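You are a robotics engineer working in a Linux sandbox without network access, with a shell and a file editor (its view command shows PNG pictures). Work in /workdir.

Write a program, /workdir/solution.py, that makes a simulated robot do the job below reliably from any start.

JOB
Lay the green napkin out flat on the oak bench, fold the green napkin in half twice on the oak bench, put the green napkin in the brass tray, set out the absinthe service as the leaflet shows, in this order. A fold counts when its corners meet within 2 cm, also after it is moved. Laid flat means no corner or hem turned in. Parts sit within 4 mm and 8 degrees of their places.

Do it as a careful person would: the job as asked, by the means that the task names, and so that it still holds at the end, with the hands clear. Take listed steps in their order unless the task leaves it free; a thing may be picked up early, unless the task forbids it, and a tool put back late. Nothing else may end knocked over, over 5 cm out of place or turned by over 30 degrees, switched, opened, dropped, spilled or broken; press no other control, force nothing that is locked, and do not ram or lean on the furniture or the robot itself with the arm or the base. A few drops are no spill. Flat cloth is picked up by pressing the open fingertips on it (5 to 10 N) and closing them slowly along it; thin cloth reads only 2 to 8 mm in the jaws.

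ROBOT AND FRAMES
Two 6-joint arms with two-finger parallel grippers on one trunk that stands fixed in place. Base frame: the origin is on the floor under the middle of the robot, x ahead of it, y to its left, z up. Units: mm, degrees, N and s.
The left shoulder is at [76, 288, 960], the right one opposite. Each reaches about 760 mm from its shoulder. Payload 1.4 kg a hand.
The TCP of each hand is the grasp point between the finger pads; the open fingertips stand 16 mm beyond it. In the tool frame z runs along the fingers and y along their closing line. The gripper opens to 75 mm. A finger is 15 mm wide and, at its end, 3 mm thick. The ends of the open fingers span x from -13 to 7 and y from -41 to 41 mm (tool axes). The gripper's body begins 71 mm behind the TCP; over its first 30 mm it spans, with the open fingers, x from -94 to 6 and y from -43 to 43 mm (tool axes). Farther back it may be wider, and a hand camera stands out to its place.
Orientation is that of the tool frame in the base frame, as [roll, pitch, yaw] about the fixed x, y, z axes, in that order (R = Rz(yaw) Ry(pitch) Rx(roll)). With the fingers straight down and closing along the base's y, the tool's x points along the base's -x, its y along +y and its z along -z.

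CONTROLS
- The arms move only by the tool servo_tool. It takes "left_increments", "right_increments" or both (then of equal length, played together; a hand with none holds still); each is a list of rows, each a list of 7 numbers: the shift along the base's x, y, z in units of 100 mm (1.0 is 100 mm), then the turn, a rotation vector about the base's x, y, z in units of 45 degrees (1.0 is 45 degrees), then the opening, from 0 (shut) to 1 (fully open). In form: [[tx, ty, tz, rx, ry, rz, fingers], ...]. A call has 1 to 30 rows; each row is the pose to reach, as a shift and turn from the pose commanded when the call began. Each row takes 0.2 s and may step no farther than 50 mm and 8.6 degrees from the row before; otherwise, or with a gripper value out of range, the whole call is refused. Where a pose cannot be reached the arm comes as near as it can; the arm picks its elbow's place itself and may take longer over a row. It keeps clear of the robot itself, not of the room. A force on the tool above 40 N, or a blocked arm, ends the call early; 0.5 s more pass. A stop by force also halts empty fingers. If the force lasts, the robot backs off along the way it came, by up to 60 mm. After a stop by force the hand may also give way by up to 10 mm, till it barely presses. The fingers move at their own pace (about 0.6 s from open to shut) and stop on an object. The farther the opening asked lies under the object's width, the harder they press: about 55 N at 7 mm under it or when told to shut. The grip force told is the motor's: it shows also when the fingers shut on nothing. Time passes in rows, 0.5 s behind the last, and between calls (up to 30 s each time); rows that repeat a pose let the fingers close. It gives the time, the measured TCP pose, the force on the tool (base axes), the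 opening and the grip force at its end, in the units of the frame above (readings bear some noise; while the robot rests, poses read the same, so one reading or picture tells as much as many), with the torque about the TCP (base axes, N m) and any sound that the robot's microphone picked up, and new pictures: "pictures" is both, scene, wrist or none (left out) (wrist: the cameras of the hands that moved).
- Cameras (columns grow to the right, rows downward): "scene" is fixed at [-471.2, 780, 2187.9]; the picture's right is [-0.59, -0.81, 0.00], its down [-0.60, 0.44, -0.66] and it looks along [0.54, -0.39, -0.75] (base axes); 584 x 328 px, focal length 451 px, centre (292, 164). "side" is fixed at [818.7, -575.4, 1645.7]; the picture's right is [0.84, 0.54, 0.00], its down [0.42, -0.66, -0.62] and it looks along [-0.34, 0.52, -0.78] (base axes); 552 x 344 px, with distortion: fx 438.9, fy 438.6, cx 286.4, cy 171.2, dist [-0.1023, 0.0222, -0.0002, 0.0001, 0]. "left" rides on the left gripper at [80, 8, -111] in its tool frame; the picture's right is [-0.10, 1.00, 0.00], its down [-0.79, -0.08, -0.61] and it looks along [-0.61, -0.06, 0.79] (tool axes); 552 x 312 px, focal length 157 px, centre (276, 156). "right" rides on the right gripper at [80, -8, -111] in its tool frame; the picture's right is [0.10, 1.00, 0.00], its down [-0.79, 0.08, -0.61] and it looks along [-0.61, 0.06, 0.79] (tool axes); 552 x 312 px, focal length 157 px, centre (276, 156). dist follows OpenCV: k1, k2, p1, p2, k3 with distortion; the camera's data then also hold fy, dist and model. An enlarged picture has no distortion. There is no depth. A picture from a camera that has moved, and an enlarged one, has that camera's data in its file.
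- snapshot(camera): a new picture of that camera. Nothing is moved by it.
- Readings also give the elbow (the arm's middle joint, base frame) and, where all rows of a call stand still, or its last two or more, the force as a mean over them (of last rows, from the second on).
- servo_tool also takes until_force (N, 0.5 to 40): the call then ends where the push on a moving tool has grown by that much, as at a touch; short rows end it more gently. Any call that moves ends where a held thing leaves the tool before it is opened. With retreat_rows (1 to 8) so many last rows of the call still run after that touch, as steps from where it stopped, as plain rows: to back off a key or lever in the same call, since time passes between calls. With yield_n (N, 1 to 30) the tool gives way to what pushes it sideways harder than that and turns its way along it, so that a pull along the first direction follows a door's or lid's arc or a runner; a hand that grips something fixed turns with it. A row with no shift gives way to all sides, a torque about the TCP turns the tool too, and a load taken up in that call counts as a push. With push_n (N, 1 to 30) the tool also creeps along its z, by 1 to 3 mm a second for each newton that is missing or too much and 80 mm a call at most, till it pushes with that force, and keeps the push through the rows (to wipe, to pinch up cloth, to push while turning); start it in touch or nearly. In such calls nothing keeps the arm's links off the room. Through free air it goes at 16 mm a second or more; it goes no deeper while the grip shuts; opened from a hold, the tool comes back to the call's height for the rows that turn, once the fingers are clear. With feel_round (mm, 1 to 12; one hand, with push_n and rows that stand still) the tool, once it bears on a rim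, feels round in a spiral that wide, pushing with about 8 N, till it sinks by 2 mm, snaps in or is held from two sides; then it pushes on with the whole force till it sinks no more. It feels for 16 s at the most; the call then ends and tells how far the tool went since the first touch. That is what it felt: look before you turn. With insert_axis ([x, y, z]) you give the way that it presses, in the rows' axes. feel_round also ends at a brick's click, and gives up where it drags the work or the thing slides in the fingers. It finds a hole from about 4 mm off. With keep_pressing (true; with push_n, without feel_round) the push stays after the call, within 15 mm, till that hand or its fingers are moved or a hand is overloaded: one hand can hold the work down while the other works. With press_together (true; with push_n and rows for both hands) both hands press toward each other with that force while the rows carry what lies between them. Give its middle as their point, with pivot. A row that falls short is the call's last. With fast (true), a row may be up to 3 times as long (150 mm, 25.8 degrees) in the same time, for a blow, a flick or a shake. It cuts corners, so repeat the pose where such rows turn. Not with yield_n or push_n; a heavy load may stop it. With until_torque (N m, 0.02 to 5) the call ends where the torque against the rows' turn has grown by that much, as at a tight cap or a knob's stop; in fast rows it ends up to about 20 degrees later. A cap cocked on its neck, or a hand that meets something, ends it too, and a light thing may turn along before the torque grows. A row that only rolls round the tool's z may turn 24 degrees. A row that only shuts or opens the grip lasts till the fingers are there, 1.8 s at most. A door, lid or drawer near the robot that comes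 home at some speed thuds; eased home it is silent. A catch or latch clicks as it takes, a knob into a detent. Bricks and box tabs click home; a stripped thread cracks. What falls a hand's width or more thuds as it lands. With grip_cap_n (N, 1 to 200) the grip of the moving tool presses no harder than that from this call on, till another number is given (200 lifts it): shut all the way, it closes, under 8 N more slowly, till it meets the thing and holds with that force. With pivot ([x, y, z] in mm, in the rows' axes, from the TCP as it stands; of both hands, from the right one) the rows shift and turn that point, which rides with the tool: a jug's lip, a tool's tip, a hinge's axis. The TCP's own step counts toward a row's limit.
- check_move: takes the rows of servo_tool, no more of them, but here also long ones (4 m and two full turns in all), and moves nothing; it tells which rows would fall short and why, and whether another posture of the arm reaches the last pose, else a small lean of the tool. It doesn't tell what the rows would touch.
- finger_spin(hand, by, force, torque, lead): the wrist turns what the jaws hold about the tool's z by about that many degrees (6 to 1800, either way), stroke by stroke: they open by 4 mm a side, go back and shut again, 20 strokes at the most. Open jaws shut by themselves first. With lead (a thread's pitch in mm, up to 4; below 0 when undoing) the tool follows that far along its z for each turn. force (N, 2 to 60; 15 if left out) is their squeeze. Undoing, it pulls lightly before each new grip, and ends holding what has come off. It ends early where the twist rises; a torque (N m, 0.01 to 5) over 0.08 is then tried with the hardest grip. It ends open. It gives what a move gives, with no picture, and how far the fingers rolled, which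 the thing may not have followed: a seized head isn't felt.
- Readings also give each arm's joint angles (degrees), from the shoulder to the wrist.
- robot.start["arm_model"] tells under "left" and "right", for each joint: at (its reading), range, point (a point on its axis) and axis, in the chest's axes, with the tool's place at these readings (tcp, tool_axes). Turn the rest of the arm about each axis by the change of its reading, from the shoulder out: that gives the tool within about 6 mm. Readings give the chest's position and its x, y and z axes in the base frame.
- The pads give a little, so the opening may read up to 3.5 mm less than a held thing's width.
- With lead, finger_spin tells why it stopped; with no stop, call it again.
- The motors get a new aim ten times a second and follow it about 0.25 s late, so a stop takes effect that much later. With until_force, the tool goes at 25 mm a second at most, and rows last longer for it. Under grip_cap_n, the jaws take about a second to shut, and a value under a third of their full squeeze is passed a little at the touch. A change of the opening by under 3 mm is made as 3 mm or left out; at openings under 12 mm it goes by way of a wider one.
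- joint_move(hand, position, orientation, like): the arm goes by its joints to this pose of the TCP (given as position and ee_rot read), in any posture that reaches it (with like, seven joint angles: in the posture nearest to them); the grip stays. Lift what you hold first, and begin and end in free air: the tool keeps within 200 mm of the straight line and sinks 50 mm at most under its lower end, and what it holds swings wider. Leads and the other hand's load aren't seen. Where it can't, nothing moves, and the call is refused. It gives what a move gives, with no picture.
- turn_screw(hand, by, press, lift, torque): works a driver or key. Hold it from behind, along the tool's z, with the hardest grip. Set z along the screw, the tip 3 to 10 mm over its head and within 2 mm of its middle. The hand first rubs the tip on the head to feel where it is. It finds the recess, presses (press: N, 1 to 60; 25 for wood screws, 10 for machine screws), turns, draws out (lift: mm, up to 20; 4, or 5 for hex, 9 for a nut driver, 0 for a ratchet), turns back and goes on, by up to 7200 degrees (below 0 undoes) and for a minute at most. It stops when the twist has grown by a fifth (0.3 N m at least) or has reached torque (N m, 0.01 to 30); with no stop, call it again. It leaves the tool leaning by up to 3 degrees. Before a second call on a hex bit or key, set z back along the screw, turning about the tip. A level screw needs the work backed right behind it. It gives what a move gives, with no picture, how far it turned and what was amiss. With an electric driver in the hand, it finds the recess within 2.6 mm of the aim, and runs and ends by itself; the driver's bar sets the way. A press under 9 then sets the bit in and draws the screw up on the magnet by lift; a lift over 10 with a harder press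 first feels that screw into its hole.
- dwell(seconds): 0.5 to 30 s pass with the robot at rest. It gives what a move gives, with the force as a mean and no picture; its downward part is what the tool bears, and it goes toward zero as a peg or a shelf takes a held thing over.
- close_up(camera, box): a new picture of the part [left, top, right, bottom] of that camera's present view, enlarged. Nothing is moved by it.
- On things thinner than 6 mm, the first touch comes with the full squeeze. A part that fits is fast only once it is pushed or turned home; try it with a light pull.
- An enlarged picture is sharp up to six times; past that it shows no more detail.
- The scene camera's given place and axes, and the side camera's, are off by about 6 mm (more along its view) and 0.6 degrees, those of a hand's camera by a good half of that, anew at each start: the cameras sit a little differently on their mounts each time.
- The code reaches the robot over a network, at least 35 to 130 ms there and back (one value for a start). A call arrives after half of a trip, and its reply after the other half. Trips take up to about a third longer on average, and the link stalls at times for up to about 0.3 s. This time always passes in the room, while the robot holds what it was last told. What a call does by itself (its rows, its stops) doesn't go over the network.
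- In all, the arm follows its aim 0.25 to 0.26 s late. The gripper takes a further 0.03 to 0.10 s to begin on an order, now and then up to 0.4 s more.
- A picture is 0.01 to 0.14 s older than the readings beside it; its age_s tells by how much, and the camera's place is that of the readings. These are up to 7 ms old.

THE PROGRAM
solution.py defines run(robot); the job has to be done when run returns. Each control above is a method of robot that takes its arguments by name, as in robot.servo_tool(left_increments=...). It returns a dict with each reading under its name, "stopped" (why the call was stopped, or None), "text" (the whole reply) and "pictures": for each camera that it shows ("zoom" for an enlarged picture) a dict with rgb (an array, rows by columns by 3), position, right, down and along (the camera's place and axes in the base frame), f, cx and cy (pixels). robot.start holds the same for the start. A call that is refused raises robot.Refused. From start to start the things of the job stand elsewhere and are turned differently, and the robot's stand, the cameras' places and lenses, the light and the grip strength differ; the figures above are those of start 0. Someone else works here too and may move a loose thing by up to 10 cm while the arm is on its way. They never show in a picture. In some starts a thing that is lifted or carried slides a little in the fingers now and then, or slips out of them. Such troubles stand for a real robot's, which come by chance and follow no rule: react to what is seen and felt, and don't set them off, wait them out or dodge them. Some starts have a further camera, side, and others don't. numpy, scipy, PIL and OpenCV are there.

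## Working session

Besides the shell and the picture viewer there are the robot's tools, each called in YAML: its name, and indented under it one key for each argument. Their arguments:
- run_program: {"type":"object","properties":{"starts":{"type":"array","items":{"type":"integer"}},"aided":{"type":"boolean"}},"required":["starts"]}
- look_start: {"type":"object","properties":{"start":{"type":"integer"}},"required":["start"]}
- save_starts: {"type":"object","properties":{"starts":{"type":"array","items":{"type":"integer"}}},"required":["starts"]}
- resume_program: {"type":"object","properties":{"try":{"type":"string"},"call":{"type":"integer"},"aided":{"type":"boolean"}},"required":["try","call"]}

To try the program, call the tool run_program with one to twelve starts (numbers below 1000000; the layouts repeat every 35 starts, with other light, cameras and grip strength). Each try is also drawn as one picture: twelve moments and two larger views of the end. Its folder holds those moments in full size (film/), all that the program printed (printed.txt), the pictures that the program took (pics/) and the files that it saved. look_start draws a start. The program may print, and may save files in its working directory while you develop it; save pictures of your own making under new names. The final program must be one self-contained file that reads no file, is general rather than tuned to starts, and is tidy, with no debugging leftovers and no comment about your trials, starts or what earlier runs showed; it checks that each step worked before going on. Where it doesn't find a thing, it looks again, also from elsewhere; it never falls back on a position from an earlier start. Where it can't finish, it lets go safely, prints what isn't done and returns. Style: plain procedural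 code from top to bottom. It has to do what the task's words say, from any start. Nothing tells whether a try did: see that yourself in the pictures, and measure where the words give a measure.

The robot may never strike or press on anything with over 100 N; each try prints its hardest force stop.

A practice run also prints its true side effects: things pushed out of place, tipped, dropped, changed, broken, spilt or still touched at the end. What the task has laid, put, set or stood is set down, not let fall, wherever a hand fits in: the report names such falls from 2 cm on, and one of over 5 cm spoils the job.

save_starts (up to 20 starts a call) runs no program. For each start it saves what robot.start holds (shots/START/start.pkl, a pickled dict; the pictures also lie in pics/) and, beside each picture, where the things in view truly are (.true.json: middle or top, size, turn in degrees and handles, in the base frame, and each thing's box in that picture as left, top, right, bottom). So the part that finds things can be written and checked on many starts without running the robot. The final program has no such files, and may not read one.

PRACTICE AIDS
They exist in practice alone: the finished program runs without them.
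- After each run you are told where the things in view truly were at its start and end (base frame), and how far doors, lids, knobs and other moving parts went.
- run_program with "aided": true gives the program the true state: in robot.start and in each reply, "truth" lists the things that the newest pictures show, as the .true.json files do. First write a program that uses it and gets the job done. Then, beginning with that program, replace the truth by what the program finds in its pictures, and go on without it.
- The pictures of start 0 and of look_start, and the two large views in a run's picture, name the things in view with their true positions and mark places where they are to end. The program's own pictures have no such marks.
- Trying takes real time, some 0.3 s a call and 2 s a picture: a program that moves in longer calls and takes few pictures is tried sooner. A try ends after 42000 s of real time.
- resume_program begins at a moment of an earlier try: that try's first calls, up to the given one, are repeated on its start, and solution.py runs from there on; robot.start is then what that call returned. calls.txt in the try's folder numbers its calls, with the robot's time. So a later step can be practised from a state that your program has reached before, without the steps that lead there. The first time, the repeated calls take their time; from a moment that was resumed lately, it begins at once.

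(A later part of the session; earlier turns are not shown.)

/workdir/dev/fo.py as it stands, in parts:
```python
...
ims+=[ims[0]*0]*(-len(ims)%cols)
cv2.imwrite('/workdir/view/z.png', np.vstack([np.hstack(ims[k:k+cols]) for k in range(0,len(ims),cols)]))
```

run_program:
  starts: [350,351,352,353,354,355,356,357,358,359,360,365]
  aided: true

```text
start 350: the program ran to its end; ended at 1458 s after 682 calls; force stops 0; side effects: none; picture: runs/100_start350/film.png
truly, at the start (base frame, mm): green napkin middle [499.0, 104.0, 758.0], its own corners [[436.0, 115.0, 736.0], [488.0, -4.0, 736.0], [492.0, 109.0, 806.0], [510.0, 226.0, 736.0]], 18% lying open; oak bench top [587.0, 220.0, 735.0], turned -90.0 degrees; linen tray top [439.0, 413.0, 739.0], turned -93.0 degrees; walnut serving plank middle [515.0, -259.0, 766.0], turned -91.0 degrees; reservoir glass middle [247.0, -173.0, 789.0], turned 176.0 degrees; small carafe middle [411.0, -188.0, 800.0], turned -63.0 degrees; absinthe miniature middle [394.0, -285.0, 784.0], turned -148.0 degrees; dripper bowl middle [282.0, -248.0, 756.0], turned -173.0 degrees; absinthe sugar cube middle [304.0, -149.0, 752.0], turned -151.0 degrees; carafe stopper middle [294.0, -391.0, 759.0], turned 71.0 degrees; stirrer middle [369.0, -371.0, 803.0], turned -91.0 degrees; absinthe board middle [401.0, -258.0, 753.0], turned -91.0 degrees; brass tray middle [439.0, 413.0, 746.0], turned -93.0 degrees
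truly, at the end (base frame, mm): green napkin middle [443.0, 415.0, 741.0], its own corners [[509.0, 316.0, 743.0], [520.0, 309.0, 740.0], [519.0, 309.0, 741.0], [512.0, 313.0, 742.0]], 26% lying open; oak bench top [587.0, 220.0, 735.0], turned -90.0 degrees; linen tray top [440.0, 423.0, 739.0], turned -94.0 degrees; walnut serving plank middle [516.0, -259.0, 766.0], turned -91.0 degrees; reservoir glass middle [515.0, -182.0, 797.0], turned 178.0 degrees; small carafe middle [514.0, -252.0, 808.0], turned -63.0 degrees; absinthe miniature middle [514.0, -312.0, 792.0], turned -148.0 degrees; dripper bowl middle [515.0, -181.0, 843.0], turned 172.0 degrees; absinthe sugar cube middle [516.0, -181.0, 842.0], turned 176.0 degrees; carafe stopper middle [514.0, -252.0, 866.0], turned 71.0 degrees; stirrer middle [516.0, -359.0, 821.0], turned -69.0 degrees; absinthe board middle [401.0, -258.0, 753.0], turned -91.0 degrees; brass tray middle [440.0, 423.0, 746.0], turned -94.0 degrees
heap 1 0.83 0.94 0.99 FLAT; set [7, 1] set [-1] ruck [0, 0]; strip [  9 374   5 372]; mis 14.5 12; mis 9.7 4; mis 1.8 -1; fold 4/4; box [193 190] 6; tow 4/4; box [193 189] 13; tow 11/11; box [194 196] 11; tow 13/13; box [190 195] 14; HOME 13/13; seated 7

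start 351: the program ran to its end; ended at 1647 s after 753 calls; force stops 0; side effects: none; picture: runs/100_start351/film.png
truly, at the start (base frame, mm): green napkin middle [500.0, 104.0, 758.0], its own corners [[436.0, 114.0, 736.0], [488.0, -4.0, 736.0], [503.0, 129.0, 802.0], [514.0, 226.0, 738.0]], 18% lying open; oak bench top [587.0, 220.0, 735.0], turned -90.0 degrees; linen tray top [410.0, 353.0, 739.0], turned -89.0 degrees; walnut serving plank middle [507.0, -250.0, 766.0], turned -87.0 degrees; reservoir glass middle [394.0, -168.0, 789.0], turned 99.0 degrees; small carafe middle [385.0, -253.0, 800.0], turned 84.0 degrees; absinthe miniature middle [268.0, -318.0, 784.0], turned -67.0 degrees; dripper bowl middle [312.0, -176.0, 756.0], turned -87.0 degrees; absinthe sugar cube middle [438.0, -240.0, 752.0], turned 80.0 degrees; carafe stopper middle [432.0, -322.0, 759.0], turned -102.0 degrees; stirrer middle [368.0, -372.0, 804.0], turned -87.0 degrees; brass tray middle [410.0, 353.0, 746.0], turned -89.0 degrees; absinthe board middle [392.0, -256.0, 753.0], turned -87.0 degrees
truly, at the end (base frame, mm): green napkin middle [406.0, 355.0, 741.0], its own corners [[483.0, 258.0, 747.0], [490.0, 260.0, 740.0], [489.0, 258.0, 741.0], [484.0, 257.0, 743.0]], 26% lying open; oak bench top [587.0, 220.0, 735.0], turned -90.0 degrees; linen tray top [411.0, 364.0, 739.0], turned -89.0 degrees; walnut serving plank middle [507.0, -250.0, 766.0], turned -87.0 degrees; reservoir glass middle [503.0, -173.0, 797.0], turned 103.0 degrees; small carafe middle [508.0, -243.0, 808.0], turned 82.0 degrees; absinthe miniature middle [510.0, -301.0, 792.0], turned -64.0 degrees; dripper bowl middle [503.0, -172.0, 843.0], turned -81.0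 degrees; absinthe sugar cube middle [438.0, -240.0, 752.0], turned 80.0 degrees; carafe stopper middle [432.0, -322.0, 759.0], turned -102.0 degrees; stirrer middle [369.0, -372.0, 803.0], turned -87.0 degrees; brass tray middle [411.0, 364.0, 746.0], turned -89.0 degrees; absinthe board middle [392.0, -256.0, 753.0], turned -87.0 degrees
heap 1 0.77 0.95 wipe 0.86 pair -1.0 0.94 0.99 0.99 0.99 FLAT; set [-4, 0] ruck [-1, 8]; strip [  4 376   5 377]; mis 15.9 1; mis 9.0 -1; mis 1.9 -1; fold 10/8; box [189 192] 8; tow 9/7; box [189 190] 16; HOME 10/7; NOT set_out_service the cube did not go into its seat; seated 4

start 352: the program ran to its end; ended at 1485 s after 714 calls; force stops 0; side effects: none; picture: runs/100_start352/film.png
truly, at the start (base frame, mm): green napkin middle [499.0, 104.0, 758.0], its own corners [[436.0, 115.0, 736.0], [488.0, -4.0, 736.0], [492.0, 109.0, 806.0], [510.0, 226.0, 736.0]], 18% lying open; oak bench top [587.0, 220.0, 735.0], turned -90.0 degrees; linen tray top [426.0, 388.0, 739.0], turned -102.0 degrees; walnut serving plank middle [516.0, -253.0, 766.0], turned -92.0 degrees; reservoir glass middle [419.0, -155.0, 789.0], turned -92.0 degrees; small carafe middle [416.0, -240.0, 800.0], turned -92.0 degrees; absinthe miniature middle [304.0, -370.0, 784.0], turned -125.0 degrees; dripper bowl middle [328.0, -162.0, 756.0], turned -92.0 degrees; absinthe sugar cube middle [258.0, -259.0, 752.0], turned 160.0 degrees; carafe stopper middle [265.0, -197.0, 759.0], turned 148.0 degrees; stirrer middle [368.0, -361.0, 803.0], turned -92.0 degrees; absinthe board middle [401.0, -249.0, 753.0], turned -92.0 degrees; brass tray middle [426.0, 388.0, 746.0], turned -102.0 degrees
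truly, at the end (base frame, mm): green napkin middle [440.0, 399.0, 741.0], its own corners [[507.0, 293.0, 743.0], [503.0, 289.0, 740.0], [502.0, 287.0, 741.0], [506.0, 295.0, 742.0]], 26% lying open; oak bench top [587.0, 220.0, 735.0], turned -90.0 degrees; linen tray top [423.0, 400.0, 739.0], turned -108.0 degrees; walnut serving plank middle [516.0, -252.0, 766.0], turned -92.0 degrees; reservoir glass middle [518.0, -175.0, 797.0], turned -93.0 degrees; small carafe middle [515.0, -247.0, 808.0], turned -93.0 degrees; absinthe miniature middle [516.0, -305.0, 792.0], turned -125.0 degrees; dripper bowl middle [518.0, -175.0, 843.0], turned -67.0 degrees; absinthe sugar cube middle [517.0, -175.0, 842.0], turned 179.0 degrees; carafe stopper middle [515.0, -247.0, 866.0], turned 146.0 degrees; stirrer middle [511.0, -349.0, 821.0], turned -86.0 degrees; absinthe board middle [401.0, -249.0, 753.0], turned -92.0 degrees; brass tray middle [423.0, 400.0, 746.0], turned -108.0 degrees
heap 1 0.83 0.96 0.97 0.98 FLAT; set [7, -1] set [0] ruck [0, 1]; strip [  3 377  11 375]; mis 15.4 -1; mis 9.0 -1; mis 3.2 -3; fold 11/11; box [191 193] 14; tow 9/9; box [192 196] 8; HOME 9/9; seated 7

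start 353: the program ran to its end; ended at 1590 s after 746 calls; force stops 0; side effects: none; picture: runs/100_start353/film.png
truly, at the start (base frame, mm): green napkin middle [499.0, 104.0, 758.0], its own corners [[436.0, 115.0, 736.0], [488.0, -4.0, 736.0], [492.0, 109.0, 806.0], [510.0, 226.0, 736.0]], 18% lying open; oak bench top [587.0, 220.0, 735.0], turned -90.0 degrees; linen tray top [433.0, 417.0, 739.0], turned -75.0 degrees; walnut serving plank middle [528.0, -303.0, 766.0], turned 89.0 degrees; reservoir glass middle [400.0, -168.0, 789.0], turned -91.0 degrees; small carafe middle [425.0, -353.0, 800.0], turned 78.0 degrees; absinthe miniature middle [224.0, -387.0, 784.0], turned 169.0 degrees; dripper bowl middle [310.0, -177.0, 756.0], turned -91.0 degrees; absinthe sugar cube middle [294.0, -106.0, 743.0], turned 13.0 degrees; carafe stopper middle [251.0, -187.0, 759.0], turned 174.0 degrees; stirrer middle [353.0, -374.0, 803.0], turned -91.0 degrees; absinthe board middle [384.0, -263.0, 753.0], turned -91.0 degrees; brass tray middle [433.0, 417.0, 746.0], turned -75.0 degrees
truly, at the end (base frame, mm): green napkin middle [432.0, 427.0, 742.0], its own corners [[537.0, 362.0, 745.0], [542.0, 364.0, 740.0], [540.0, 360.0, 744.0], [534.0, 358.0, 744.0]], 26% lying open; oak bench top [587.0, 220.0, 735.0], turned -90.0 degrees; linen tray top [423.0, 425.0, 739.0], turned -75.0 degrees; walnut serving plank middle [528.0, -303.0, 766.0], turned 89.0 degrees; reservoir glass middle [592.0, -379.0, 778.0], turned -83.0 degrees; small carafe middle [425.0, -353.0, 800.0], turned 78.0 degrees; absinthe miniature middle [225.0, -388.0, 784.0], turned 169.0 degrees; dripper bowl middle [317.0, -207.0, 756.0], turned -90.0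 degrees; absinthe sugar cube middle [384.0, -298.0, 752.0], turned 2.0 degrees; carafe stopper middle [251.0, -187.0, 759.0], turned 174.0 degrees; stirrer middle [350.0, -374.0, 803.0], turned -92.0 degrees; absinthe board middle [384.0, -263.0, 753.0], turned -91.0 degrees; brass tray middle [423.0, 425.0, 746.0], turned -75.0 degrees
heap 1 0.92 0.96 0.99 0.99 FLAT; set [1, -1] ruck [3, 0]; strip [  2 360  24 377]; mis 19.1 -2; mis 8.6 -5; mis 2.1 -2; fold 24/23; box [193 194] 12; tow 25/24; box [196 198] 15; tow 16/8; box [193 201] 15; tow 10/9; box [197 189] 7; tow 10/9; box [196 187] 13; HOME 11/10; NOT set_out_service the glass is not to be seen; seated 0

start 354: the program ran to its end; ended at 1859 s after 809 calls; force stops 0; side effects: none; picture: runs/100_start354/film.png
truly, at the start (base frame, mm): green napkin middle [499.0, 54.0, 758.0], its own corners [[436.0, 65.0, 736.0], [488.0, -54.0, 736.0], [492.0, 59.0, 806.0], [510.0, 176.0, 736.0]], 18% lying open; oak bench top [587.0, 170.0, 735.0], turned -90.0 degrees; linen tray top [387.0, 324.0, 739.0], turned -74.0 degrees; walnut serving plank middle [527.0, -312.0, 766.0], turned -90.0 degrees; reservoir glass middle [422.0, -111.0, 761.0], turned -13.0 degrees; small carafe middle [427.0, -301.0, 800.0], turned -90.0 degrees; absinthe miniature middle [431.0, -404.0, 784.0], turned 134.0 degrees; dripper bowl middle [303.0, -232.0, 756.0], turned 150.0 degrees; absinthe sugar cube middle [374.0, -320.0, 752.0], turned -172.0 degrees; carafe stopper middle [266.0, -353.0, 759.0], turned -127.0 degrees; stirrer middle [382.0, -423.0, 803.0], turned -90.0 degrees; absinthe board middle [412.0, -311.0, 753.0], turned -90.0 degrees; brass tray middle [387.0, 324.0, 746.0], turned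 -74.0 degrees
truly, at the end (base frame, mm): green napkin middle [458.0, 70.0, 737.0], its own corners [[295.0, 180.0, 736.0], [268.0, -118.0, 736.0], [632.0, -93.0, 736.0], [644.0, 262.0, 738.0]], 82% lying open; oak bench top [587.0, 170.0, 735.0], turned -90.0 degrees; linen tray top [388.0, 336.0, 739.0], turned -73.0 degrees; walnut serving plank middle [527.0, -311.0, 766.0], turned -90.0 degrees; reservoir glass middle [526.0, -235.0, 797.0], turned 175.0 degrees; small carafe middle [527.0, -305.0, 808.0], turned -91.0 degrees; absinthe miniature middle [527.0, -363.0, 792.0], turned 132.0 degrees; dripper bowl middle [526.0, -235.0, 843.0], turned 152.0 degrees; absinthe sugar cube middle [525.0, -236.0, 842.0], turned 179.0 degrees; carafe stopper middle [527.0, -305.0, 866.0], turned -127.0 degrees; stirrer middle [527.0, -409.0, 821.0], turned -95.0 degrees; brass tray middle [388.0, 336.0, 746.0], turned -73.0 degrees; absinthe board middle [412.0, -311.0, 753.0], turned -90.0 degrees
heap 1 0.73 0.84 pair 1.0 0.89 0.92 0.99 1.0 1.0 1.0 wipe 0.87 NOT stow_napkin the napkin does not lie flat; HOME 535/535; seated 7

start 355: the program ran to its end; ended at 2119 s after 1013 calls; force stops 0; side effects: none; picture: runs/100_start355/film.png
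truly, at the start (base frame, mm): green napkin middle [499.0, 104.0, 758.0], its own corners [[436.0, 115.0, 736.0], [488.0, -4.0, 736.0], [492.0, 109.0, 806.0], [510.0, 226.0, 736.0]], 18% lying open; oak bench top [587.0, 220.0, 735.0], turned -90.0 degrees; linen tray top [402.0, 467.0, 739.0], turned -93.0 degrees; walnut serving plank middle [501.0, -261.0, 766.0], turned -88.0 degrees; reservoir glass middle [331.0, -158.0, 789.0], turned -75.0 degrees; small carafe middle [394.0, -284.0, 800.0], turned -113.0 degrees; absinthe miniature middle [428.0, -370.0, 784.0], turned -158.0 degrees; dripper bowl middle [238.0, -165.0, 756.0], turned -74.0 degrees; absinthe sugar cube middle [285.0, -418.0, 743.0], turned 113.0 degrees; carafe stopper middle [228.0, -238.0, 759.0], turned 90.0 degrees; stirrer middle [360.0, -378.0, 803.0], turned -88.0 degrees; absinthe board middle [387.0, -264.0, 753.0], turned -88.0 degrees; brass tray middle [402.0, 467.0, 746.0], turned -93.0 degrees
truly, at the end (base frame, mm): green napkin middle [426.0, 89.0, 737.0], its own corners [[243.0, 281.0, 736.0], [303.0, -63.0, 736.0], [628.0, -79.0, 736.0], [591.0, 262.0, 736.0]], 87% lying open; oak bench top [587.0, 220.0, 735.0], turned -90.0 degrees; linen tray top [402.0, 467.0, 739.0], turned -93.0 degrees; walnut serving plank middle [501.0, -261.0, 766.0], turned -88.0 degrees; reservoir glass middle [499.0, -184.0, 797.0], turned -87.0 degrees; small carafe middle [502.0, -254.0, 808.0], turned -111.0 degrees; absinthe miniature middle [504.0, -313.0, 792.0], turned -156.0 degrees; dripper bowl middle [500.0, -184.0, 843.0], turned -62.0 degrees; absinthe sugar cube middle [499.0, -184.0, 842.0], turned -136.0 degrees; carafe stopper middle [502.0, -255.0, 866.0], turned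 77.0 degrees; stirrer middle [505.0, -361.0, 821.0], turned -90.0 degrees; absinthe board middle [387.0, -264.0, 753.0], turned -88.0 degrees; brass tray middle [402.0, 467.0, 746.0], turned -93.0 degrees
heap 1 0.83 0.95 wipe 0.84 pair -1.0 0.85 0.97 0.95 0.98 0.96 1.0 0.96 0.98 pair -1.0 0.96 0.94 0.9 wipe 0.91 0.87 NOT stow_napkin the napkin does not lie flat; HOME 527/527; seated 7

start 356: the program ran to its end; ended at 1494 s after 682 calls; force stops 0; side effects: none; picture: runs/100_start356/film.png
truly, at the start (base frame, mm): green napkin middle [499.0, 104.0, 758.0], its own corners [[436.0, 115.0, 736.0], [488.0, -4.0, 736.0], [492.0, 109.0, 806.0], [510.0, 226.0, 736.0]], 18% lying open; oak bench top [587.0, 220.0, 735.0], turned -90.0 degrees; linen tray top [401.0, 405.0, 739.0], turned -61.0 degrees; walnut serving plank middle [499.0, -262.0, 766.0], turned -88.0 degrees; reservoir glass middle [401.0, -207.0, 789.0], turned -174.0 degrees; small carafe middle [400.0, -289.0, 800.0], turned -91.0 degrees; absinthe miniature middle [399.0, -379.0, 784.0], turned 130.0 degrees; dripper bowl middle [250.0, -220.0, 756.0], turned -80.0 degrees; absinthe sugar cube middle [237.0, -294.0, 752.0], turned -22.0 degrees; carafe stopper middle [298.0, -394.0, 759.0], turned -21.0 degrees; stirrer middle [359.0, -381.0, 804.0], turned -88.0 degrees; absinthe board middle [384.0, -267.0, 753.0], turned -88.0 degrees; brass tray middle [401.0, 405.0, 746.0], turned -61.0 degrees
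truly, at the end (base frame, mm): green napkin middle [410.0, 416.0, 741.0], its own corners [[383.0, 294.0, 744.0], [384.0, 292.0, 740.0], [383.0, 290.0, 742.0], [382.0, 295.0, 743.0]], 26% lying open; oak bench top [587.0, 220.0, 735.0], turned -90.0 degrees; linen tray top [404.0, 422.0, 739.0], turned -52.0 degrees; walnut serving plank middle [499.0, -262.0, 766.0], turned -88.0 degrees; reservoir glass middle [496.0, -186.0, 797.0], turned -172.0 degrees; small carafe middle [500.0, -257.0, 808.0], turned -89.0 degrees; absinthe miniature middle [501.0, -313.0, 792.0], turned 132.0 degrees; dripper bowl middle [496.0, -186.0, 843.0], turned -78.0 degrees; absinthe sugar cube middle [496.0, -186.0, 842.0], turned 2.0 degrees; carafe stopper middle [499.0, -257.0, 866.0], turned -18.0 degrees; stirrer middle [504.0, -361.0, 821.0], turned -87.0 degrees; absinthe board middle [384.0, -267.0, 753.0], turned -88.0 degrees; brass tray middle [404.0, 422.0, 746.0], turned -52.0 degrees; small wooden bin middle [700.0, -280.0, 772.0], turned -73.0 degrees
heap 1 0.87 0.98 0.99 1.0 FLAT; set [-4, -1] ruck [2, 1]; strip [  3 377   8 374]; mis 15.5 2; mis 9.2 1; mis 2.6 1; fold 6/6; box [193 195] 9; tow 4/4; box [191 194] 14; tow 5/5; box [188 190] 9; HOME 5/5; seated 7

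start 357: the program ran to its end; ended at 1555 s after 692 calls; force stops 0; side effects: none; picture: runs/100_start357/film.png
truly, at the start (base frame, mm): green napkin middle [499.0, 104.0, 758.0], its own corners [[436.0, 115.0, 736.0], [488.0, -4.0, 736.0], [492.0, 109.0, 806.0], [510.0, 226.0, 736.0]], 18% lying open; oak bench top [587.0, 220.0, 735.0], turned -90.0 degrees; linen tray top [413.0, 407.0, 739.0], turned -90.0 degrees; walnut serving plank middle [491.0, -194.0, 766.0], turned -89.0 degrees; reservoir glass middle [399.0, -161.0, 789.0], turned -88.0 degrees; small carafe middle [260.0, -375.0, 800.0], turned -138.0 degrees; absinthe miniature middle [407.0, -379.0, 784.0], turned 66.0 degrees; dripper bowl middle [265.0, -133.0, 756.0], turned 73.0 degrees; absinthe sugar cube middle [326.0, -384.0, 752.0], turned 31.0 degrees; carafe stopper middle [272.0, -226.0, 759.0], turned -42.0 degrees; stirrer middle [361.0, -370.0, 803.0], turned -88.0 degrees; absinthe board middle [387.0, -257.0, 753.0], turned -88.0 degrees; brass tray middle [413.0, 407.0, 746.0], turned -90.0 degrees
truly, at the end (base frame, mm): green napkin middle [397.0, 430.0, 741.0], its own corners [[461.0, 321.0, 743.0], [466.0, 325.0, 740.0], [467.0, 324.0, 741.0], [460.0, 321.0, 741.0]], 26% lying open; oak bench top [587.0, 220.0, 735.0], turned -90.0 degrees; linen tray top [400.0, 425.0, 739.0], turned -101.0 degrees; walnut serving plank middle [492.0, -194.0, 766.0], turned -89.0 degrees; reservoir glass middle [491.0, -115.0, 797.0], turned -85.0 degrees; small carafe middle [492.0, -188.0, 808.0], turned -134.0 degrees; absinthe miniature middle [493.0, -246.0, 792.0], turned 65.0 degrees; dripper bowl middle [491.0, -115.0, 843.0], turned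 92.0 degrees; absinthe sugar cube middle [495.0, -114.0, 842.0], turned 1.0 degrees; carafe stopper middle [492.0, -188.0, 866.0], turned -39.0 degrees; stirrer middle [494.0, -294.0, 821.0], turned -95.0 degrees; absinthe board middle [387.0, -257.0, 753.0], turned -88.0 degrees; brass tray middle [400.0, 425.0, 746.0], turned -101.0 degrees
heap 1 0.94 0.98 1.0 FLAT; set [3, 4] ruck [6, 4]; strip [  1 374   4 374]; mis 16.7 3; mis 8.3 2; mis 3.0 -2; fold 8/7; box [186 191] 6; tow 7/7; box [190 192] 16; HOME 8/8; seated 7

start 358: the program ran to its end; ended at 1597 s after 773 calls; force stops 0; side effects: none; picture: runs/100_start358/film.png
truly, at the start (base frame, mm): green napkin middle [499.0, 104.0, 758.0], its own corners [[436.0, 115.0, 736.0], [488.0, -4.0, 736.0], [492.0, 109.0, 806.0], [510.0, 226.0, 736.0]], 18% lying open; oak bench top [587.0, 220.0, 735.0], turned -90.0 degrees; linen tray top [410.0, 372.0, 739.0], turned -85.0 degrees; walnut serving plank middle [501.0, -266.0, 766.0], turned 89.0 degrees; reservoir glass middle [252.0, -316.0, 789.0], turned -179.0 degrees; small carafe middle [282.0, -129.0, 800.0], turned -140.0 degrees; absinthe miniature middle [401.0, -277.0, 784.0], turned -148.0 degrees; dripper bowl middle [381.0, -140.0, 756.0], turned 124.0 degrees; absinthe sugar cube middle [408.0, -367.0, 752.0], turned -91.0 degrees; carafe stopper middle [292.0, -250.0, 759.0], turned 30.0 degrees; stirrer middle [369.0, -373.0, 803.0], turned -89.0 degrees; absinthe board middle [397.0, -259.0, 753.0], turned -89.0 degrees; brass tray middle [410.0, 372.0, 746.0], turned -85.0 degrees
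truly, at the end (base frame, mm): green napkin middle [334.0, 148.0, 741.0], its own corners [[538.0, 257.0, 751.0], [230.0, 200.0, 735.0], [211.0, -67.0, 738.0], [244.0, 242.0, 736.0]], 43% lying open; oak bench top [587.0, 220.0, 735.0], turned -90.0 degrees; linen tray top [403.0, 383.0, 739.0], turned -92.0 degrees; walnut serving plank middle [501.0, -266.0, 766.0], turned 89.0 degrees; reservoir glass middle [500.0, -344.0, 797.0], turned -179.0 degrees; small carafe middle [502.0, -273.0, 808.0], turned -139.0 degrees; absinthe miniature middle [503.0, -214.0, 792.0], turned -148.0 degrees; dripper bowl middle [500.0, -344.0, 843.0], turned 121.0 degrees; absinthe sugar cube middle [501.0, -344.0, 842.0], turned -91.0 degrees; carafe stopper middle [502.0, -273.0, 866.0], turned 32.0 degrees; stirrer middle [504.0, -166.0, 821.0], turned -95.0 degrees; brass tray middle [403.0, 383.0, 746.0], turned -92.0 degrees; absinthe board middle [397.0, -259.0, 753.0], turned -89.0 degrees; small wooden bin middle [671.0, -339.0, 772.0], turned -92.0 degrees
heap 1 0.63 pair -1.0 0.68 pair -1.0 0.65 heap 1 0.48 NOT stow_napkin the napkin does not lie flat; HOME 461/460; seated 7

start 359: the program ran to its end; ended at 1350 s after 654 calls; force stops 0; side effects: none; picture: runs/100_start359/film.png
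truly, at the start (base frame, mm): green napkin middle [499.0, 154.0, 758.0], its own corners [[436.0, 165.0, 736.0], [488.0, 46.0, 736.0], [492.0, 159.0, 806.0], [510.0, 276.0, 736.0]], 18% lying open; oak bench top [587.0, 270.0, 735.0], turned -90.0 degrees; linen tray top [419.0, 517.0, 739.0], turned -100.0 degrees; walnut serving plank middle [503.0, -206.0, 766.0], turned -88.0 degrees; reservoir glass middle [273.0, -221.0, 789.0], turned -71.0 degrees; small carafe middle [397.0, -163.0, 800.0], turned 52.0 degrees; absinthe miniature middle [409.0, -300.0, 784.0], turned -5.0 degrees; dripper bowl middle [314.0, -70.0, 754.0], turned -103.0 degrees; absinthe sugar cube middle [224.0, -132.0, 752.0], turned -5.0 degrees; carafe stopper middle [268.0, -304.0, 759.0], turned 106.0 degrees; stirrer middle [363.0, -326.0, 803.0], turned -88.0 degrees; absinthe board middle [388.0, -211.0, 753.0], turned -88.0 degrees; brass tray middle [419.0, 517.0, 746.0], turned -100.0 degrees
truly, at the end (base frame, mm): green napkin middle [432.0, 524.0, 741.0], its own corners [[513.0, 428.0, 742.0], [516.0, 432.0, 740.0], [517.0, 430.0, 740.0], [513.0, 427.0, 741.0]], 26% lying open; oak bench top [587.0, 270.0, 735.0], turned -90.0 degrees; linen tray top [419.0, 517.0, 739.0], turned -100.0 degrees; walnut serving plank middle [503.0, -206.0, 766.0], turned -88.0 degrees; reservoir glass middle [502.0, -128.0, 797.0], turned -68.0 degrees; small carafe middle [505.0, -200.0, 808.0], turned 55.0 degrees; absinthe miniature middle [506.0, -258.0, 792.0], turned -1.0 degrees; dripper bowl middle [502.0, -129.0, 843.0], turned -71.0 degrees; absinthe sugar cube middle [503.0, -129.0, 842.0], turned -88.0 degrees; carafe stopper middle [505.0, -199.0, 866.0], turned 109.0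 degrees; stirrer middle [506.0, -302.0, 821.0], turned -94.0 degrees; absinthe board middle [388.0, -211.0, 753.0], turned -88.0 degrees; brass tray middle [419.0, 517.0, 746.0], turned -100.0 degrees
heap 1 0.86 0.95 0.99 FLAT; set [1, -2] ruck [0, 0]; strip [  2 373   3 374]; mis 16.2 2; mis 9.0 0; mis 2.6 -1; fold 7/7; box [189 192] 7; tow 6/6; box [189 193] 16; HOME 6/6; seated 7

start 360: the program ran to its end; ended at 1373 s after 629 calls; force stops 0; side effects: none; picture: runs/100_start360/film.png
truly, at the start (base frame, mm): green napkin middle [499.0, 104.0, 758.0], its own corners [[436.0, 115.0, 736.0], [488.0, -4.0, 736.0], [492.0, 109.0, 806.0], [510.0, 226.0, 736.0]], 18% lying open; oak bench top [587.0, 220.0, 735.0], turned -90.0 degrees; linen tray top [417.0, 377.0, 739.0], turned -98.0 degrees; walnut serving plank middle [500.0, -268.0, 766.0], turned -91.0 degrees; reservoir glass middle [394.0, -59.0, 761.0], turned -4.0 degrees; small carafe middle [366.0, -264.0, 800.0], turned 10.0 degrees; absinthe miniature middle [225.0, -335.0, 784.0], turned -56.0 degrees; dripper bowl middle [280.0, -205.0, 756.0], turned 155.0 degrees; absinthe sugar cube middle [294.0, -139.0, 752.0], turned -36.0 degrees; carafe stopper middle [243.0, -395.0, 759.0], turned 180.0 degrees; stirrer middle [354.0, -379.0, 803.0], turned -91.0 degrees; absinthe board middle [385.0, -267.0, 753.0], turned -91.0 degrees; brass tray middle [417.0, 377.0, 746.0], turned -98.0 degrees
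truly, at the end (base frame, mm): green napkin middle [386.0, 146.0, 741.0], its own corners [[257.0, -86.0, 736.0], [320.0, 236.0, 736.0], [557.0, 303.0, 737.0], [258.0, 281.0, 740.0]], 50% lying open; oak bench top [587.0, 220.0, 735.0], turned -90.0 degrees; linen tray top [417.0, 384.0, 739.0], turned -100.0 degrees; walnut serving plank middle [500.0, -268.0, 766.0], turned -91.0 degrees; reservoir glass middle [502.0, -190.0, 797.0], turned -161.0 degrees; small carafe middle [502.0, -262.0, 808.0], turned 9.0 degrees; absinthe miniature middle [500.0, -321.0, 792.0], turned -57.0 degrees; dripper bowl middle [502.0, -191.0, 843.0], turned 154.0 degrees; absinthe sugar cube middle [501.0, -191.0, 842.0], turned 0.0 degrees; carafe stopper middle [502.0, -262.0, 866.0], turned -180.0 degrees; stirrer middle [499.0, -366.0, 821.0], turned -97.0 degrees; absinthe board middle [385.0, -267.0, 753.0], turned -91.0 degrees; brass tray middle [417.0, 384.0, 746.0], turned -100.0 degrees
heap 1 0.49 heap 1 0.54 NOT stow_napkin the napkin does not lie flat; HOME 491/491; seated 7

start 365: the program ran to its end; ended at 1739 s after 1240 calls; force stops 0; side effects: none; picture: runs/100_start365/film.png
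truly, at the start (base frame, mm): green napkin middle [449.0, 4.0, 758.0], its own corners [[386.0, 15.0, 736.0], [438.0, -104.0, 736.0], [442.0, 9.0, 806.0], [460.0, 126.0, 736.0]], 18% lying open; oak bench top [537.0, 120.0, 735.0], turned -90.0 degrees; linen tray top [352.0, 366.0, 739.0], turned -99.0 degrees; walnut serving plank middle [484.0, -396.0, 766.0], turned 90.0 degrees; reservoir glass middle [411.0, -159.0, 761.0], turned -166.0 degrees; small carafe middle [348.0, -381.0, 800.0], turned 120.0 degrees; absinthe miniature middle [199.0, -177.0, 750.0], turned -179.0 degrees; dripper bowl middle [270.0, -280.0, 756.0], turned -90.0 degrees; absinthe sugar cube middle [204.0, -309.0, 752.0], turned -35.0 degrees; carafe stopper middle [210.0, -396.0, 759.0], turned 121.0 degrees; stirrer middle [315.0, -479.0, 804.0], turned -90.0 degrees; absinthe board middle [345.0, -365.0, 753.0], turned -90.0 degrees; small wooden bin middle [668.0, -365.0, 772.0], turned -58.0 degrees; brass tray middle [352.0, 366.0, 746.0], turned -99.0 degrees
truly, at the end (base frame, mm): green napkin middle [367.0, 371.0, 741.0], its own corners [[460.0, 284.0, 742.0], [458.0, 281.0, 740.0], [459.0, 281.0, 740.0], [454.0, 283.0, 742.0]], 26% lying open; oak bench top [537.0, 120.0, 735.0], turned -90.0 degrees; linen tray top [352.0, 366.0, 739.0], turned -99.0 degrees; walnut serving plank middle [484.0, -396.0, 766.0], turned 90.0 degrees; reservoir glass middle [484.0, -473.0, 797.0], turned 108.0 degrees; small carafe middle [484.0, -403.0, 808.0], turned 124.0 degrees; absinthe miniature middle [485.0, -345.0, 792.0], turned 139.0 degrees; dripper bowl middle [484.0, -473.0, 843.0], turned -89.0 degrees; absinthe sugar cube middle [484.0, -473.0, 842.0], turned 90.0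 degrees; carafe stopper middle [484.0, -403.0, 866.0], turned 150.0 degrees; stirrer middle [486.0, -297.0, 821.0], turned -84.0 degrees; brass tray middle [352.0, 366.0, 746.0], turned -99.0 degrees; absinthe board middle [345.0, -365.0, 753.0], turned -90.0 degrees; small wooden bin middle [668.0, -365.0, 772.0], turned -58.0 degrees; teal t-shirt middle [533.0, 644.0, 783.0], its own corners (two of the hem, then the upper outer ends) [[541.0, 550.0, 743.0], [513.0, 654.0, 741.0], [662.0, 564.0, 751.0], [473.0, 575.0, 740.0]], the middle of its top edge [565.0, 755.0, 743.0], 12% lying open
NOT clear_bench there is no way to take the miniature; heap 1 0.91 0.97 1.0 FLAT; set [-1, -3] ruck [0, -3]; strip [  5 379   2 374]; mis 13.9 6; mis 9.4 3; mis 2.5 -3; fold 8/8; box [189 192] 8; tow 6/6; box [187 192] 11; HOME 6/6; seated 7
```

```bash
cd /workdir/runs; for r in 100_*; do echo -n "${r:9}: "; grep -E 'mark (cal|parked|free|flat|quarter|stow|set_out)' $r/dev.txt | awk '{printf "%s %s, ", $3, $NF}'; echo; done; for r in 100_start{351,354,355}; do echo == $r; grep -E '^   (lacks|flat\?|sides|stroke|pulled)|^== pass' $r/dev.txt | sed -E 's/ (left|right) lean[^]]*\]//g; s/\[\[.*\]\]//; s/\. / /g; s/\.\]/]/g; s/ +/ /g; s/sides//; s/diag//' | tr '\n' ' ' | sed 's/ lacks/\nlacks/g' | cut -c1-190; echo; done
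```

```text
350: cal 228, parked 284, free 955, flat 1163, quarter 1646, stow_napkin 1999, set_out_service 2621, 
351: cal 204, parked 260, free 946, free 1363, flat 1623, quarter 2169, stow_napkin 2444, set_out_service 3023, 
352: cal 214, parked 273, free 854, flat 1135, quarter 1613, stow_napkin 1776, set_out_service 2506, 
353: cal 178, parked 275, free 886, flat 1210, quarter 1618, stow_napkin 1993, set_out_service 2693, 
354: cal 178, parked 314, free 1035, free 1489, stow_napkin 2129, set_out_service 2755, 
355: cal 232, parked 272, free 919, free 1355, free 2324, stow_napkin 2729, set_out_service 3463, 
356: cal 237, parked 301, free 972, flat 1241, quarter 1714, stow_napkin 1988, set_out_service 2634, 
357: cal 231, parked 381, free 1061, flat 1281, quarter 1599, stow_napkin 1813, set_out_service 2534, 
358: cal 231, parked 367, free 1113, free 1448, free 1690, free 2699, stow_napkin 2743, set_out_service 3417, 
359: cal 223, parked 304, free 1125, flat 1334, quarter 1655, stow_napkin 1850, set_out_service 2429, 
360: cal 224, parked 335, free 1129, free 1866, stow_napkin 1927, set_out_service 2604, 
365: cal 233, parked 411, free 1132, flat 1386, quarter 1696, stow_napkin 1871, set_out_service 2789, 
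== 100_start351

lacks [331 310] [0, 0, 0, 1] [202 140 140 231]  flat? 0.159 [ 1 31 50 2] [210 113 246 123] [120, 121, 118, 117] == pass 60 heap 1 0   [274 326 304 345]  [407 475] h [ 0 0 23 0] 
lacks [ 59 119] [1, 1, 1, 0] [33 84 92 99]  flat? 0.757 [ 2 2 2 44] [355 317 337 313] [5, 0, 27, 20]  stroke 11 [57 73] 70 [19 28]  pulled 2 -1   [335 327 365 369]  [453 530] h [ 0 0 13 0] 
lacks [ 4 75] [1, 1, 1, 0] [10 15 12 64]  flat? 0.944 [ 2 2 2 57] [369 370 362 379] [0, 3, 18, 18]  stroke 2 [-79 90] 14 [-0 0]   [308 297 348 352]  [440 479] h [ 0 0 10 0] 
lacks [54 54] [1, 1, 1, 0] [27 29 39 29]  flat? 0.852 [ 2 2 2 34] [356 351 346 353] [8, 11, 4, 2]  flat? 0.852 [ 2 2 2 34] [356 351 346 353] [8, 11, 4, 2] == pass 90 pair -1.0 8.865463183960
lacks [30 12] [1, 1, 1, 1] [15 19 26 7]  flat? 0.926 [2 2 2 2] [366 357 346 371] [4, 8, 0, 0]  stroke 11 [ 5 26] 23 [ -0 -15]  pulled 14 2  pulled 2 -3   [372 373 370 374]  [523 529] h [6 0 
lacks [ 5 10] [1, 1, 1, 1] [3 9 7 3]  flat? 0.977 [2 2 2 2] [372 374 361 372] [0, 4, 1, 0]  stroke 4 [0 3] 16 [ 4 -8]  pulled 7 1   [373 373 374 374]  [530 526] h [4 0 5 0] 
lacks [8 1] [1, 1, 1, 1] [4 3 6 1]  flat? 0.975 [2 2 2 2] [371 375 367 374] [3, 5, 3, 0]  stroke 11 [2 5] 16 [-1 -3]  pulled 3 3   [374 374 375 375]  [529 530] h [4 0 5 0] 
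lacks [5 3] [1, 1, 1, 1] [2 3 4 2]  flat? 0.98 [2 2 2 2] [372 376 368 374] [1, 5, 4, 0]  flat? 0.98 [2 2 2 2] [372 376 368 374] [1, 5, 4, 0] 

== 100_start354

lacks [315 320] [0, 0, 0, 0] [201 140 129 232]  flat? 0.159 [ 0 35 48 3] [206 118 248 129] [120, 122, 116, 122] == pass 60 heap 1 0   [305 334 322 291]  [448 436] h [0 0 4 0] 
lacks [94 89] [1, 1, 0, 1] [24 73 74 23]  flat? 0.718 [ 2 2 51 52] [364 328 359 342] [0, 65, 41, 47]  stroke 2 [-1 23] 14 [ 48 -55]  pulled 13 5  pulled 5 0   [296 358 368 350]  [535 426] h 
lacks [98 1] [1, 1, 0, 1] [31 22 69 11]  flat? 0.824 [ 2 2 70 2] [353 366 355 396] [6, 43, 52, 7]  flat? 0.824 [ 2 2 70 2] [353 366 355 396] [6, 43, 52, 7] == pass 90 pair 1.0 6.577907436997
lacks [30 39] [1, 1, 1, 1] [15 17 35 34]  flat? 0.883 [2 2 2 2] [316 370 352 365] [0, 4, 0, 0]  stroke 4 [-29 19] 14 [16 7]  pulled 11 3  pulled 3 -4   [344 371 374 368]  [534 495] h [0 0 0 
lacks [37 2] [1, 1, 1, 1] [ 7 4 31 5]  flat? 0.913 [2 2 2 2] [345 367 373 362] [1, 4, 2, 12]  stroke 11 [25 17] 2 [-3 -7]  pulled 11 1   [377 375 376 376]  [533 530] h [0 0 0 1] 
lacks [8 3] [1, 1, 1, 1] [3 4 6 2]  flat? 0.987 [2 2 2 2] [376 371 373 365] [1, 4, 1, 1]  stroke 11 [0 6] 2 [-2 -2]  pulled 7 3  pulled 3 -2   [377 375 375 376]  [531 532] h [0 0 0 1] 
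lacks [12 5] [1, 1, 1, 1] [ 4 9 11 3]  flat? 0.986 [2 2 2 2] [378 371 373 355] [0, 4, 2, 0]  stroke 2 [2 1] 16 [ 0 -9]  pulled 6 2   [374 374 376 376]  [534 527] h [0 0 0 1] 
lacks [14 3] [1, 1, 1, 1] [ 5 5 11 3]  flat? 0.979 [2 2 2 2] [374 368 374 360] [1, 4, 1, 0]  stroke 11 [ 2 10] 2 [-3 -4]  pulled 8 3  pulled 3 -1   [375 375 377 376]  [531 533] h [0 0 0 1] 
lacks [30 6] [1, 1, 0, 1] [ 8 9 22 5]  flat? 0.985 [2 2 2 3] [377 371 372 348] [0, 4, 1, 0]  stroke 14 [86 84] 0 [0 0]   [350 364 365 355]  [478 535] h [0 0 0 1] 
lacks [41 58] [1, 1, 0, 1] [14 34 30 38]  flat? 0.857 [ 2 42 33 2] [359 360 388 352] [37, 9, 9, 4] 

== 100_start355

lacks [294 312] [1, 0, 1, 1] [195 142 120 213]  flat? 0.157 [ 2 31 48 2] [202 122 249 121] [120, 122, 119, 120] == pass 60 heap 1 0   [244 339 361 368]  [418 499] h [1 1 5 0] 
lacks [ 37 104] [1, 1, 1, 0] [32 43 59 65]  flat? 0.815 [82 2 2 2] [355 345 360 362] [63, 0, 0, 55]  stroke 11 [59 -1] 58 [ 25 -20]  pulled 5 1   [319 348 363 369]  [456 530] h [0 1 4 0] 
lacks [ 4 71] [1, 1, 1, 0] [ 5 21 16 50]  flat? 0.94 [52 2 2 2] [372 374 362 368] [15, 3, 2, 11]  stroke 2 [-76 93] 15 [-0 0]   [313 328 331 352]  [465 471] h [0 1 0 0] 
lacks [64 54] [1, 1, 1, 0] [39 50 43 16]  flat? 0.827 [ 2 2 2 35] [359 328 346 361] [15, 12, 0, 0]  flat? 0.827 [ 2 2 2 35] [359 328 346 361] [15, 12, 0, 0] == pass 90 pair -1.0 10.244958693
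lacks [45 41] [1, 1, 1, 1] [38 36 15 14]  flat? 0.836 [2 2 2 2] [348 362 301 367] [0, 25, 7, 0]  stroke 11 [14 5] 5 [-37 -8]  pulled 12 2   [369 369 344 373]  [502 526] h [3 1 0 0] 
lacks [10 20] [1, 1, 1, 1] [ 4 17 8 6]  flat? 0.961 [2 2 2 2] [366 367 356 370] [0, 3, 4, 0]  stroke 4 [-1 6] 16 [17 -4]  pulled 9 5   [369 375 343 370]  [516 515] h [3 1 0 0] 
lacks [21 8] [1, 1, 1, 1] [13 9 11 2]  flat? 0.935 [2 2 2 2] [369 373 355 362] [2, 5, 6, 2]  stroke 11 [5 9] 2 [-12 -4]  pulled 11 0   [370 374 345 372]  [508 525] h [7 1 0 0] 
lacks [11 11] [1, 1, 1, 1] [ 4 12 9 2]  flat? 0.967 [2 2 2 2] [368 371 360 369] [2, 1, 3, 0]  stroke 4 [1 2] 18 [12 -3]  pulled 4 2   [368 371 346 370]  [514 515] h [4 1 0 0] 
lacks [19 9] [1, 1, 1, 1] [11 8 9 2]  flat? 0.94 [2 2 2 2] [370 369 358 363] [2, 4, 7, 0]  stroke 11 [4 8] 2 [-10 -5]  pulled 12 2   [372 375 346 373]  [509 528] h [6 1 0 0] 
lacks [11 14] [1, 1, 1, 1] [ 6 12 6 3]  flat? 0.967 [2 2 2 2] [368 371 358 369] [3, 1, 2, 1]  stroke 4 [-2 3] 18 [11 -4]  pulled 6 1   [368 370 347 372]  [516 515] h [3 1 0 0] 
lacks [20 8] [1, 1, 1, 1] [10 6 10 4]  flat? 0.935 [2 2 2 2] [369 367 360 364] [3, 4, 8, 3]  stroke 11 [5 9] 1 [-9 -5]  pulled 16 0   [373 376 346 374]  [509 530] h [6 1 0 0]  flat? 0.97 [2 
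lacks [38 9] [1, 1, 1, 1] [32 24 14 7]  flat? 0.943 [ 2 45 2 2] [372 374 366 371] [20, 9, 0, 3]  stroke 10 [ 9 10] 6 [-32 -6]  pulled 19 10   [364 352 313 359]  [504 476] h [6 0 2 0] 
lacks [23 29] [1, 1, 1, 1] [12 41 29 19]  flat? 0.925 [2 2 2 2] [365 372 331 360] [0, 1, 5, 5]  stroke 37 [12 15] 17 [41 4]  pulled 7 3   [356 348 325 353]  [528 445] h [0 0 0 0] 
lacks [75 9] [0, 1, 1, 1] [41 8 34 4]  flat? 0.884 [ 2 35 2 2] [353 374 369 347] [2, 4, 14, 11]  stroke 6 [-0 -0] 2 [-84 -86]   [364 343 311 362]  [498 476] h [5 0 1 0] 
lacks [26 34] [1, 1, 1, 1] [25 52 44 37]  flat? 0.909 [2 2 2 2] [363 367 326 359] [0, 6, 4, 2]  stroke 75 [14 34] 19 [48 20]  pulled 4 -1   [349 349 325 343]  [527 434] h [0 0 0 0] 
lacks [84 7] [0, 1, 1, 1] [40 5 44 3]  flat? 0.856 [ 2 34 2 43] [371 375 370 372] [3, 2, 36, 35] 
```

```bash
cd /workdir/dev; cat > ot.py <<'EOF'
# ot.py cols width RUN@slice ... : outline pictures
import glob, cv2, numpy as np, sys
cols, w = int(sys.argv[1]), int(sys.argv[2]); ims=[]
for a in sys.argv[3:]:
    r, _, s = a.partition('@'); fs = sorted(glob.glob(f'/workdir/runs/{r}/o0*.png'))
    for f in (eval(f'fs[{s or ":"}]') if ':' in s or not s else [fs[int(k)] for k in s.split(',')]):
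        im=cv2.imread(f); im=(255*(im/255.)**.75).astype(np.uint8); cv2.putText(im,r.split('start')[-1],(300,22),0,.8,(0,255,255),2); ims.append(cv2.resize(im,(w,int(w*im.shape[0]/im.shape[1])),interpolation=cv2.INTER_AREA))
ims+=[ims[0]*0]*(-len(ims)%cols)
cv2.imwrite('/workdir/view/z.png', np.vstack([np.hstack(ims[k:k+cols]) for k in range(0,len(ims),cols)]))
EOF
python3 ot.py 6 325 100_start351@-16:-11 100_start354@-5: 100_start355@-15:-12 100_start355@-9:-4
```

```text
(no output)
```

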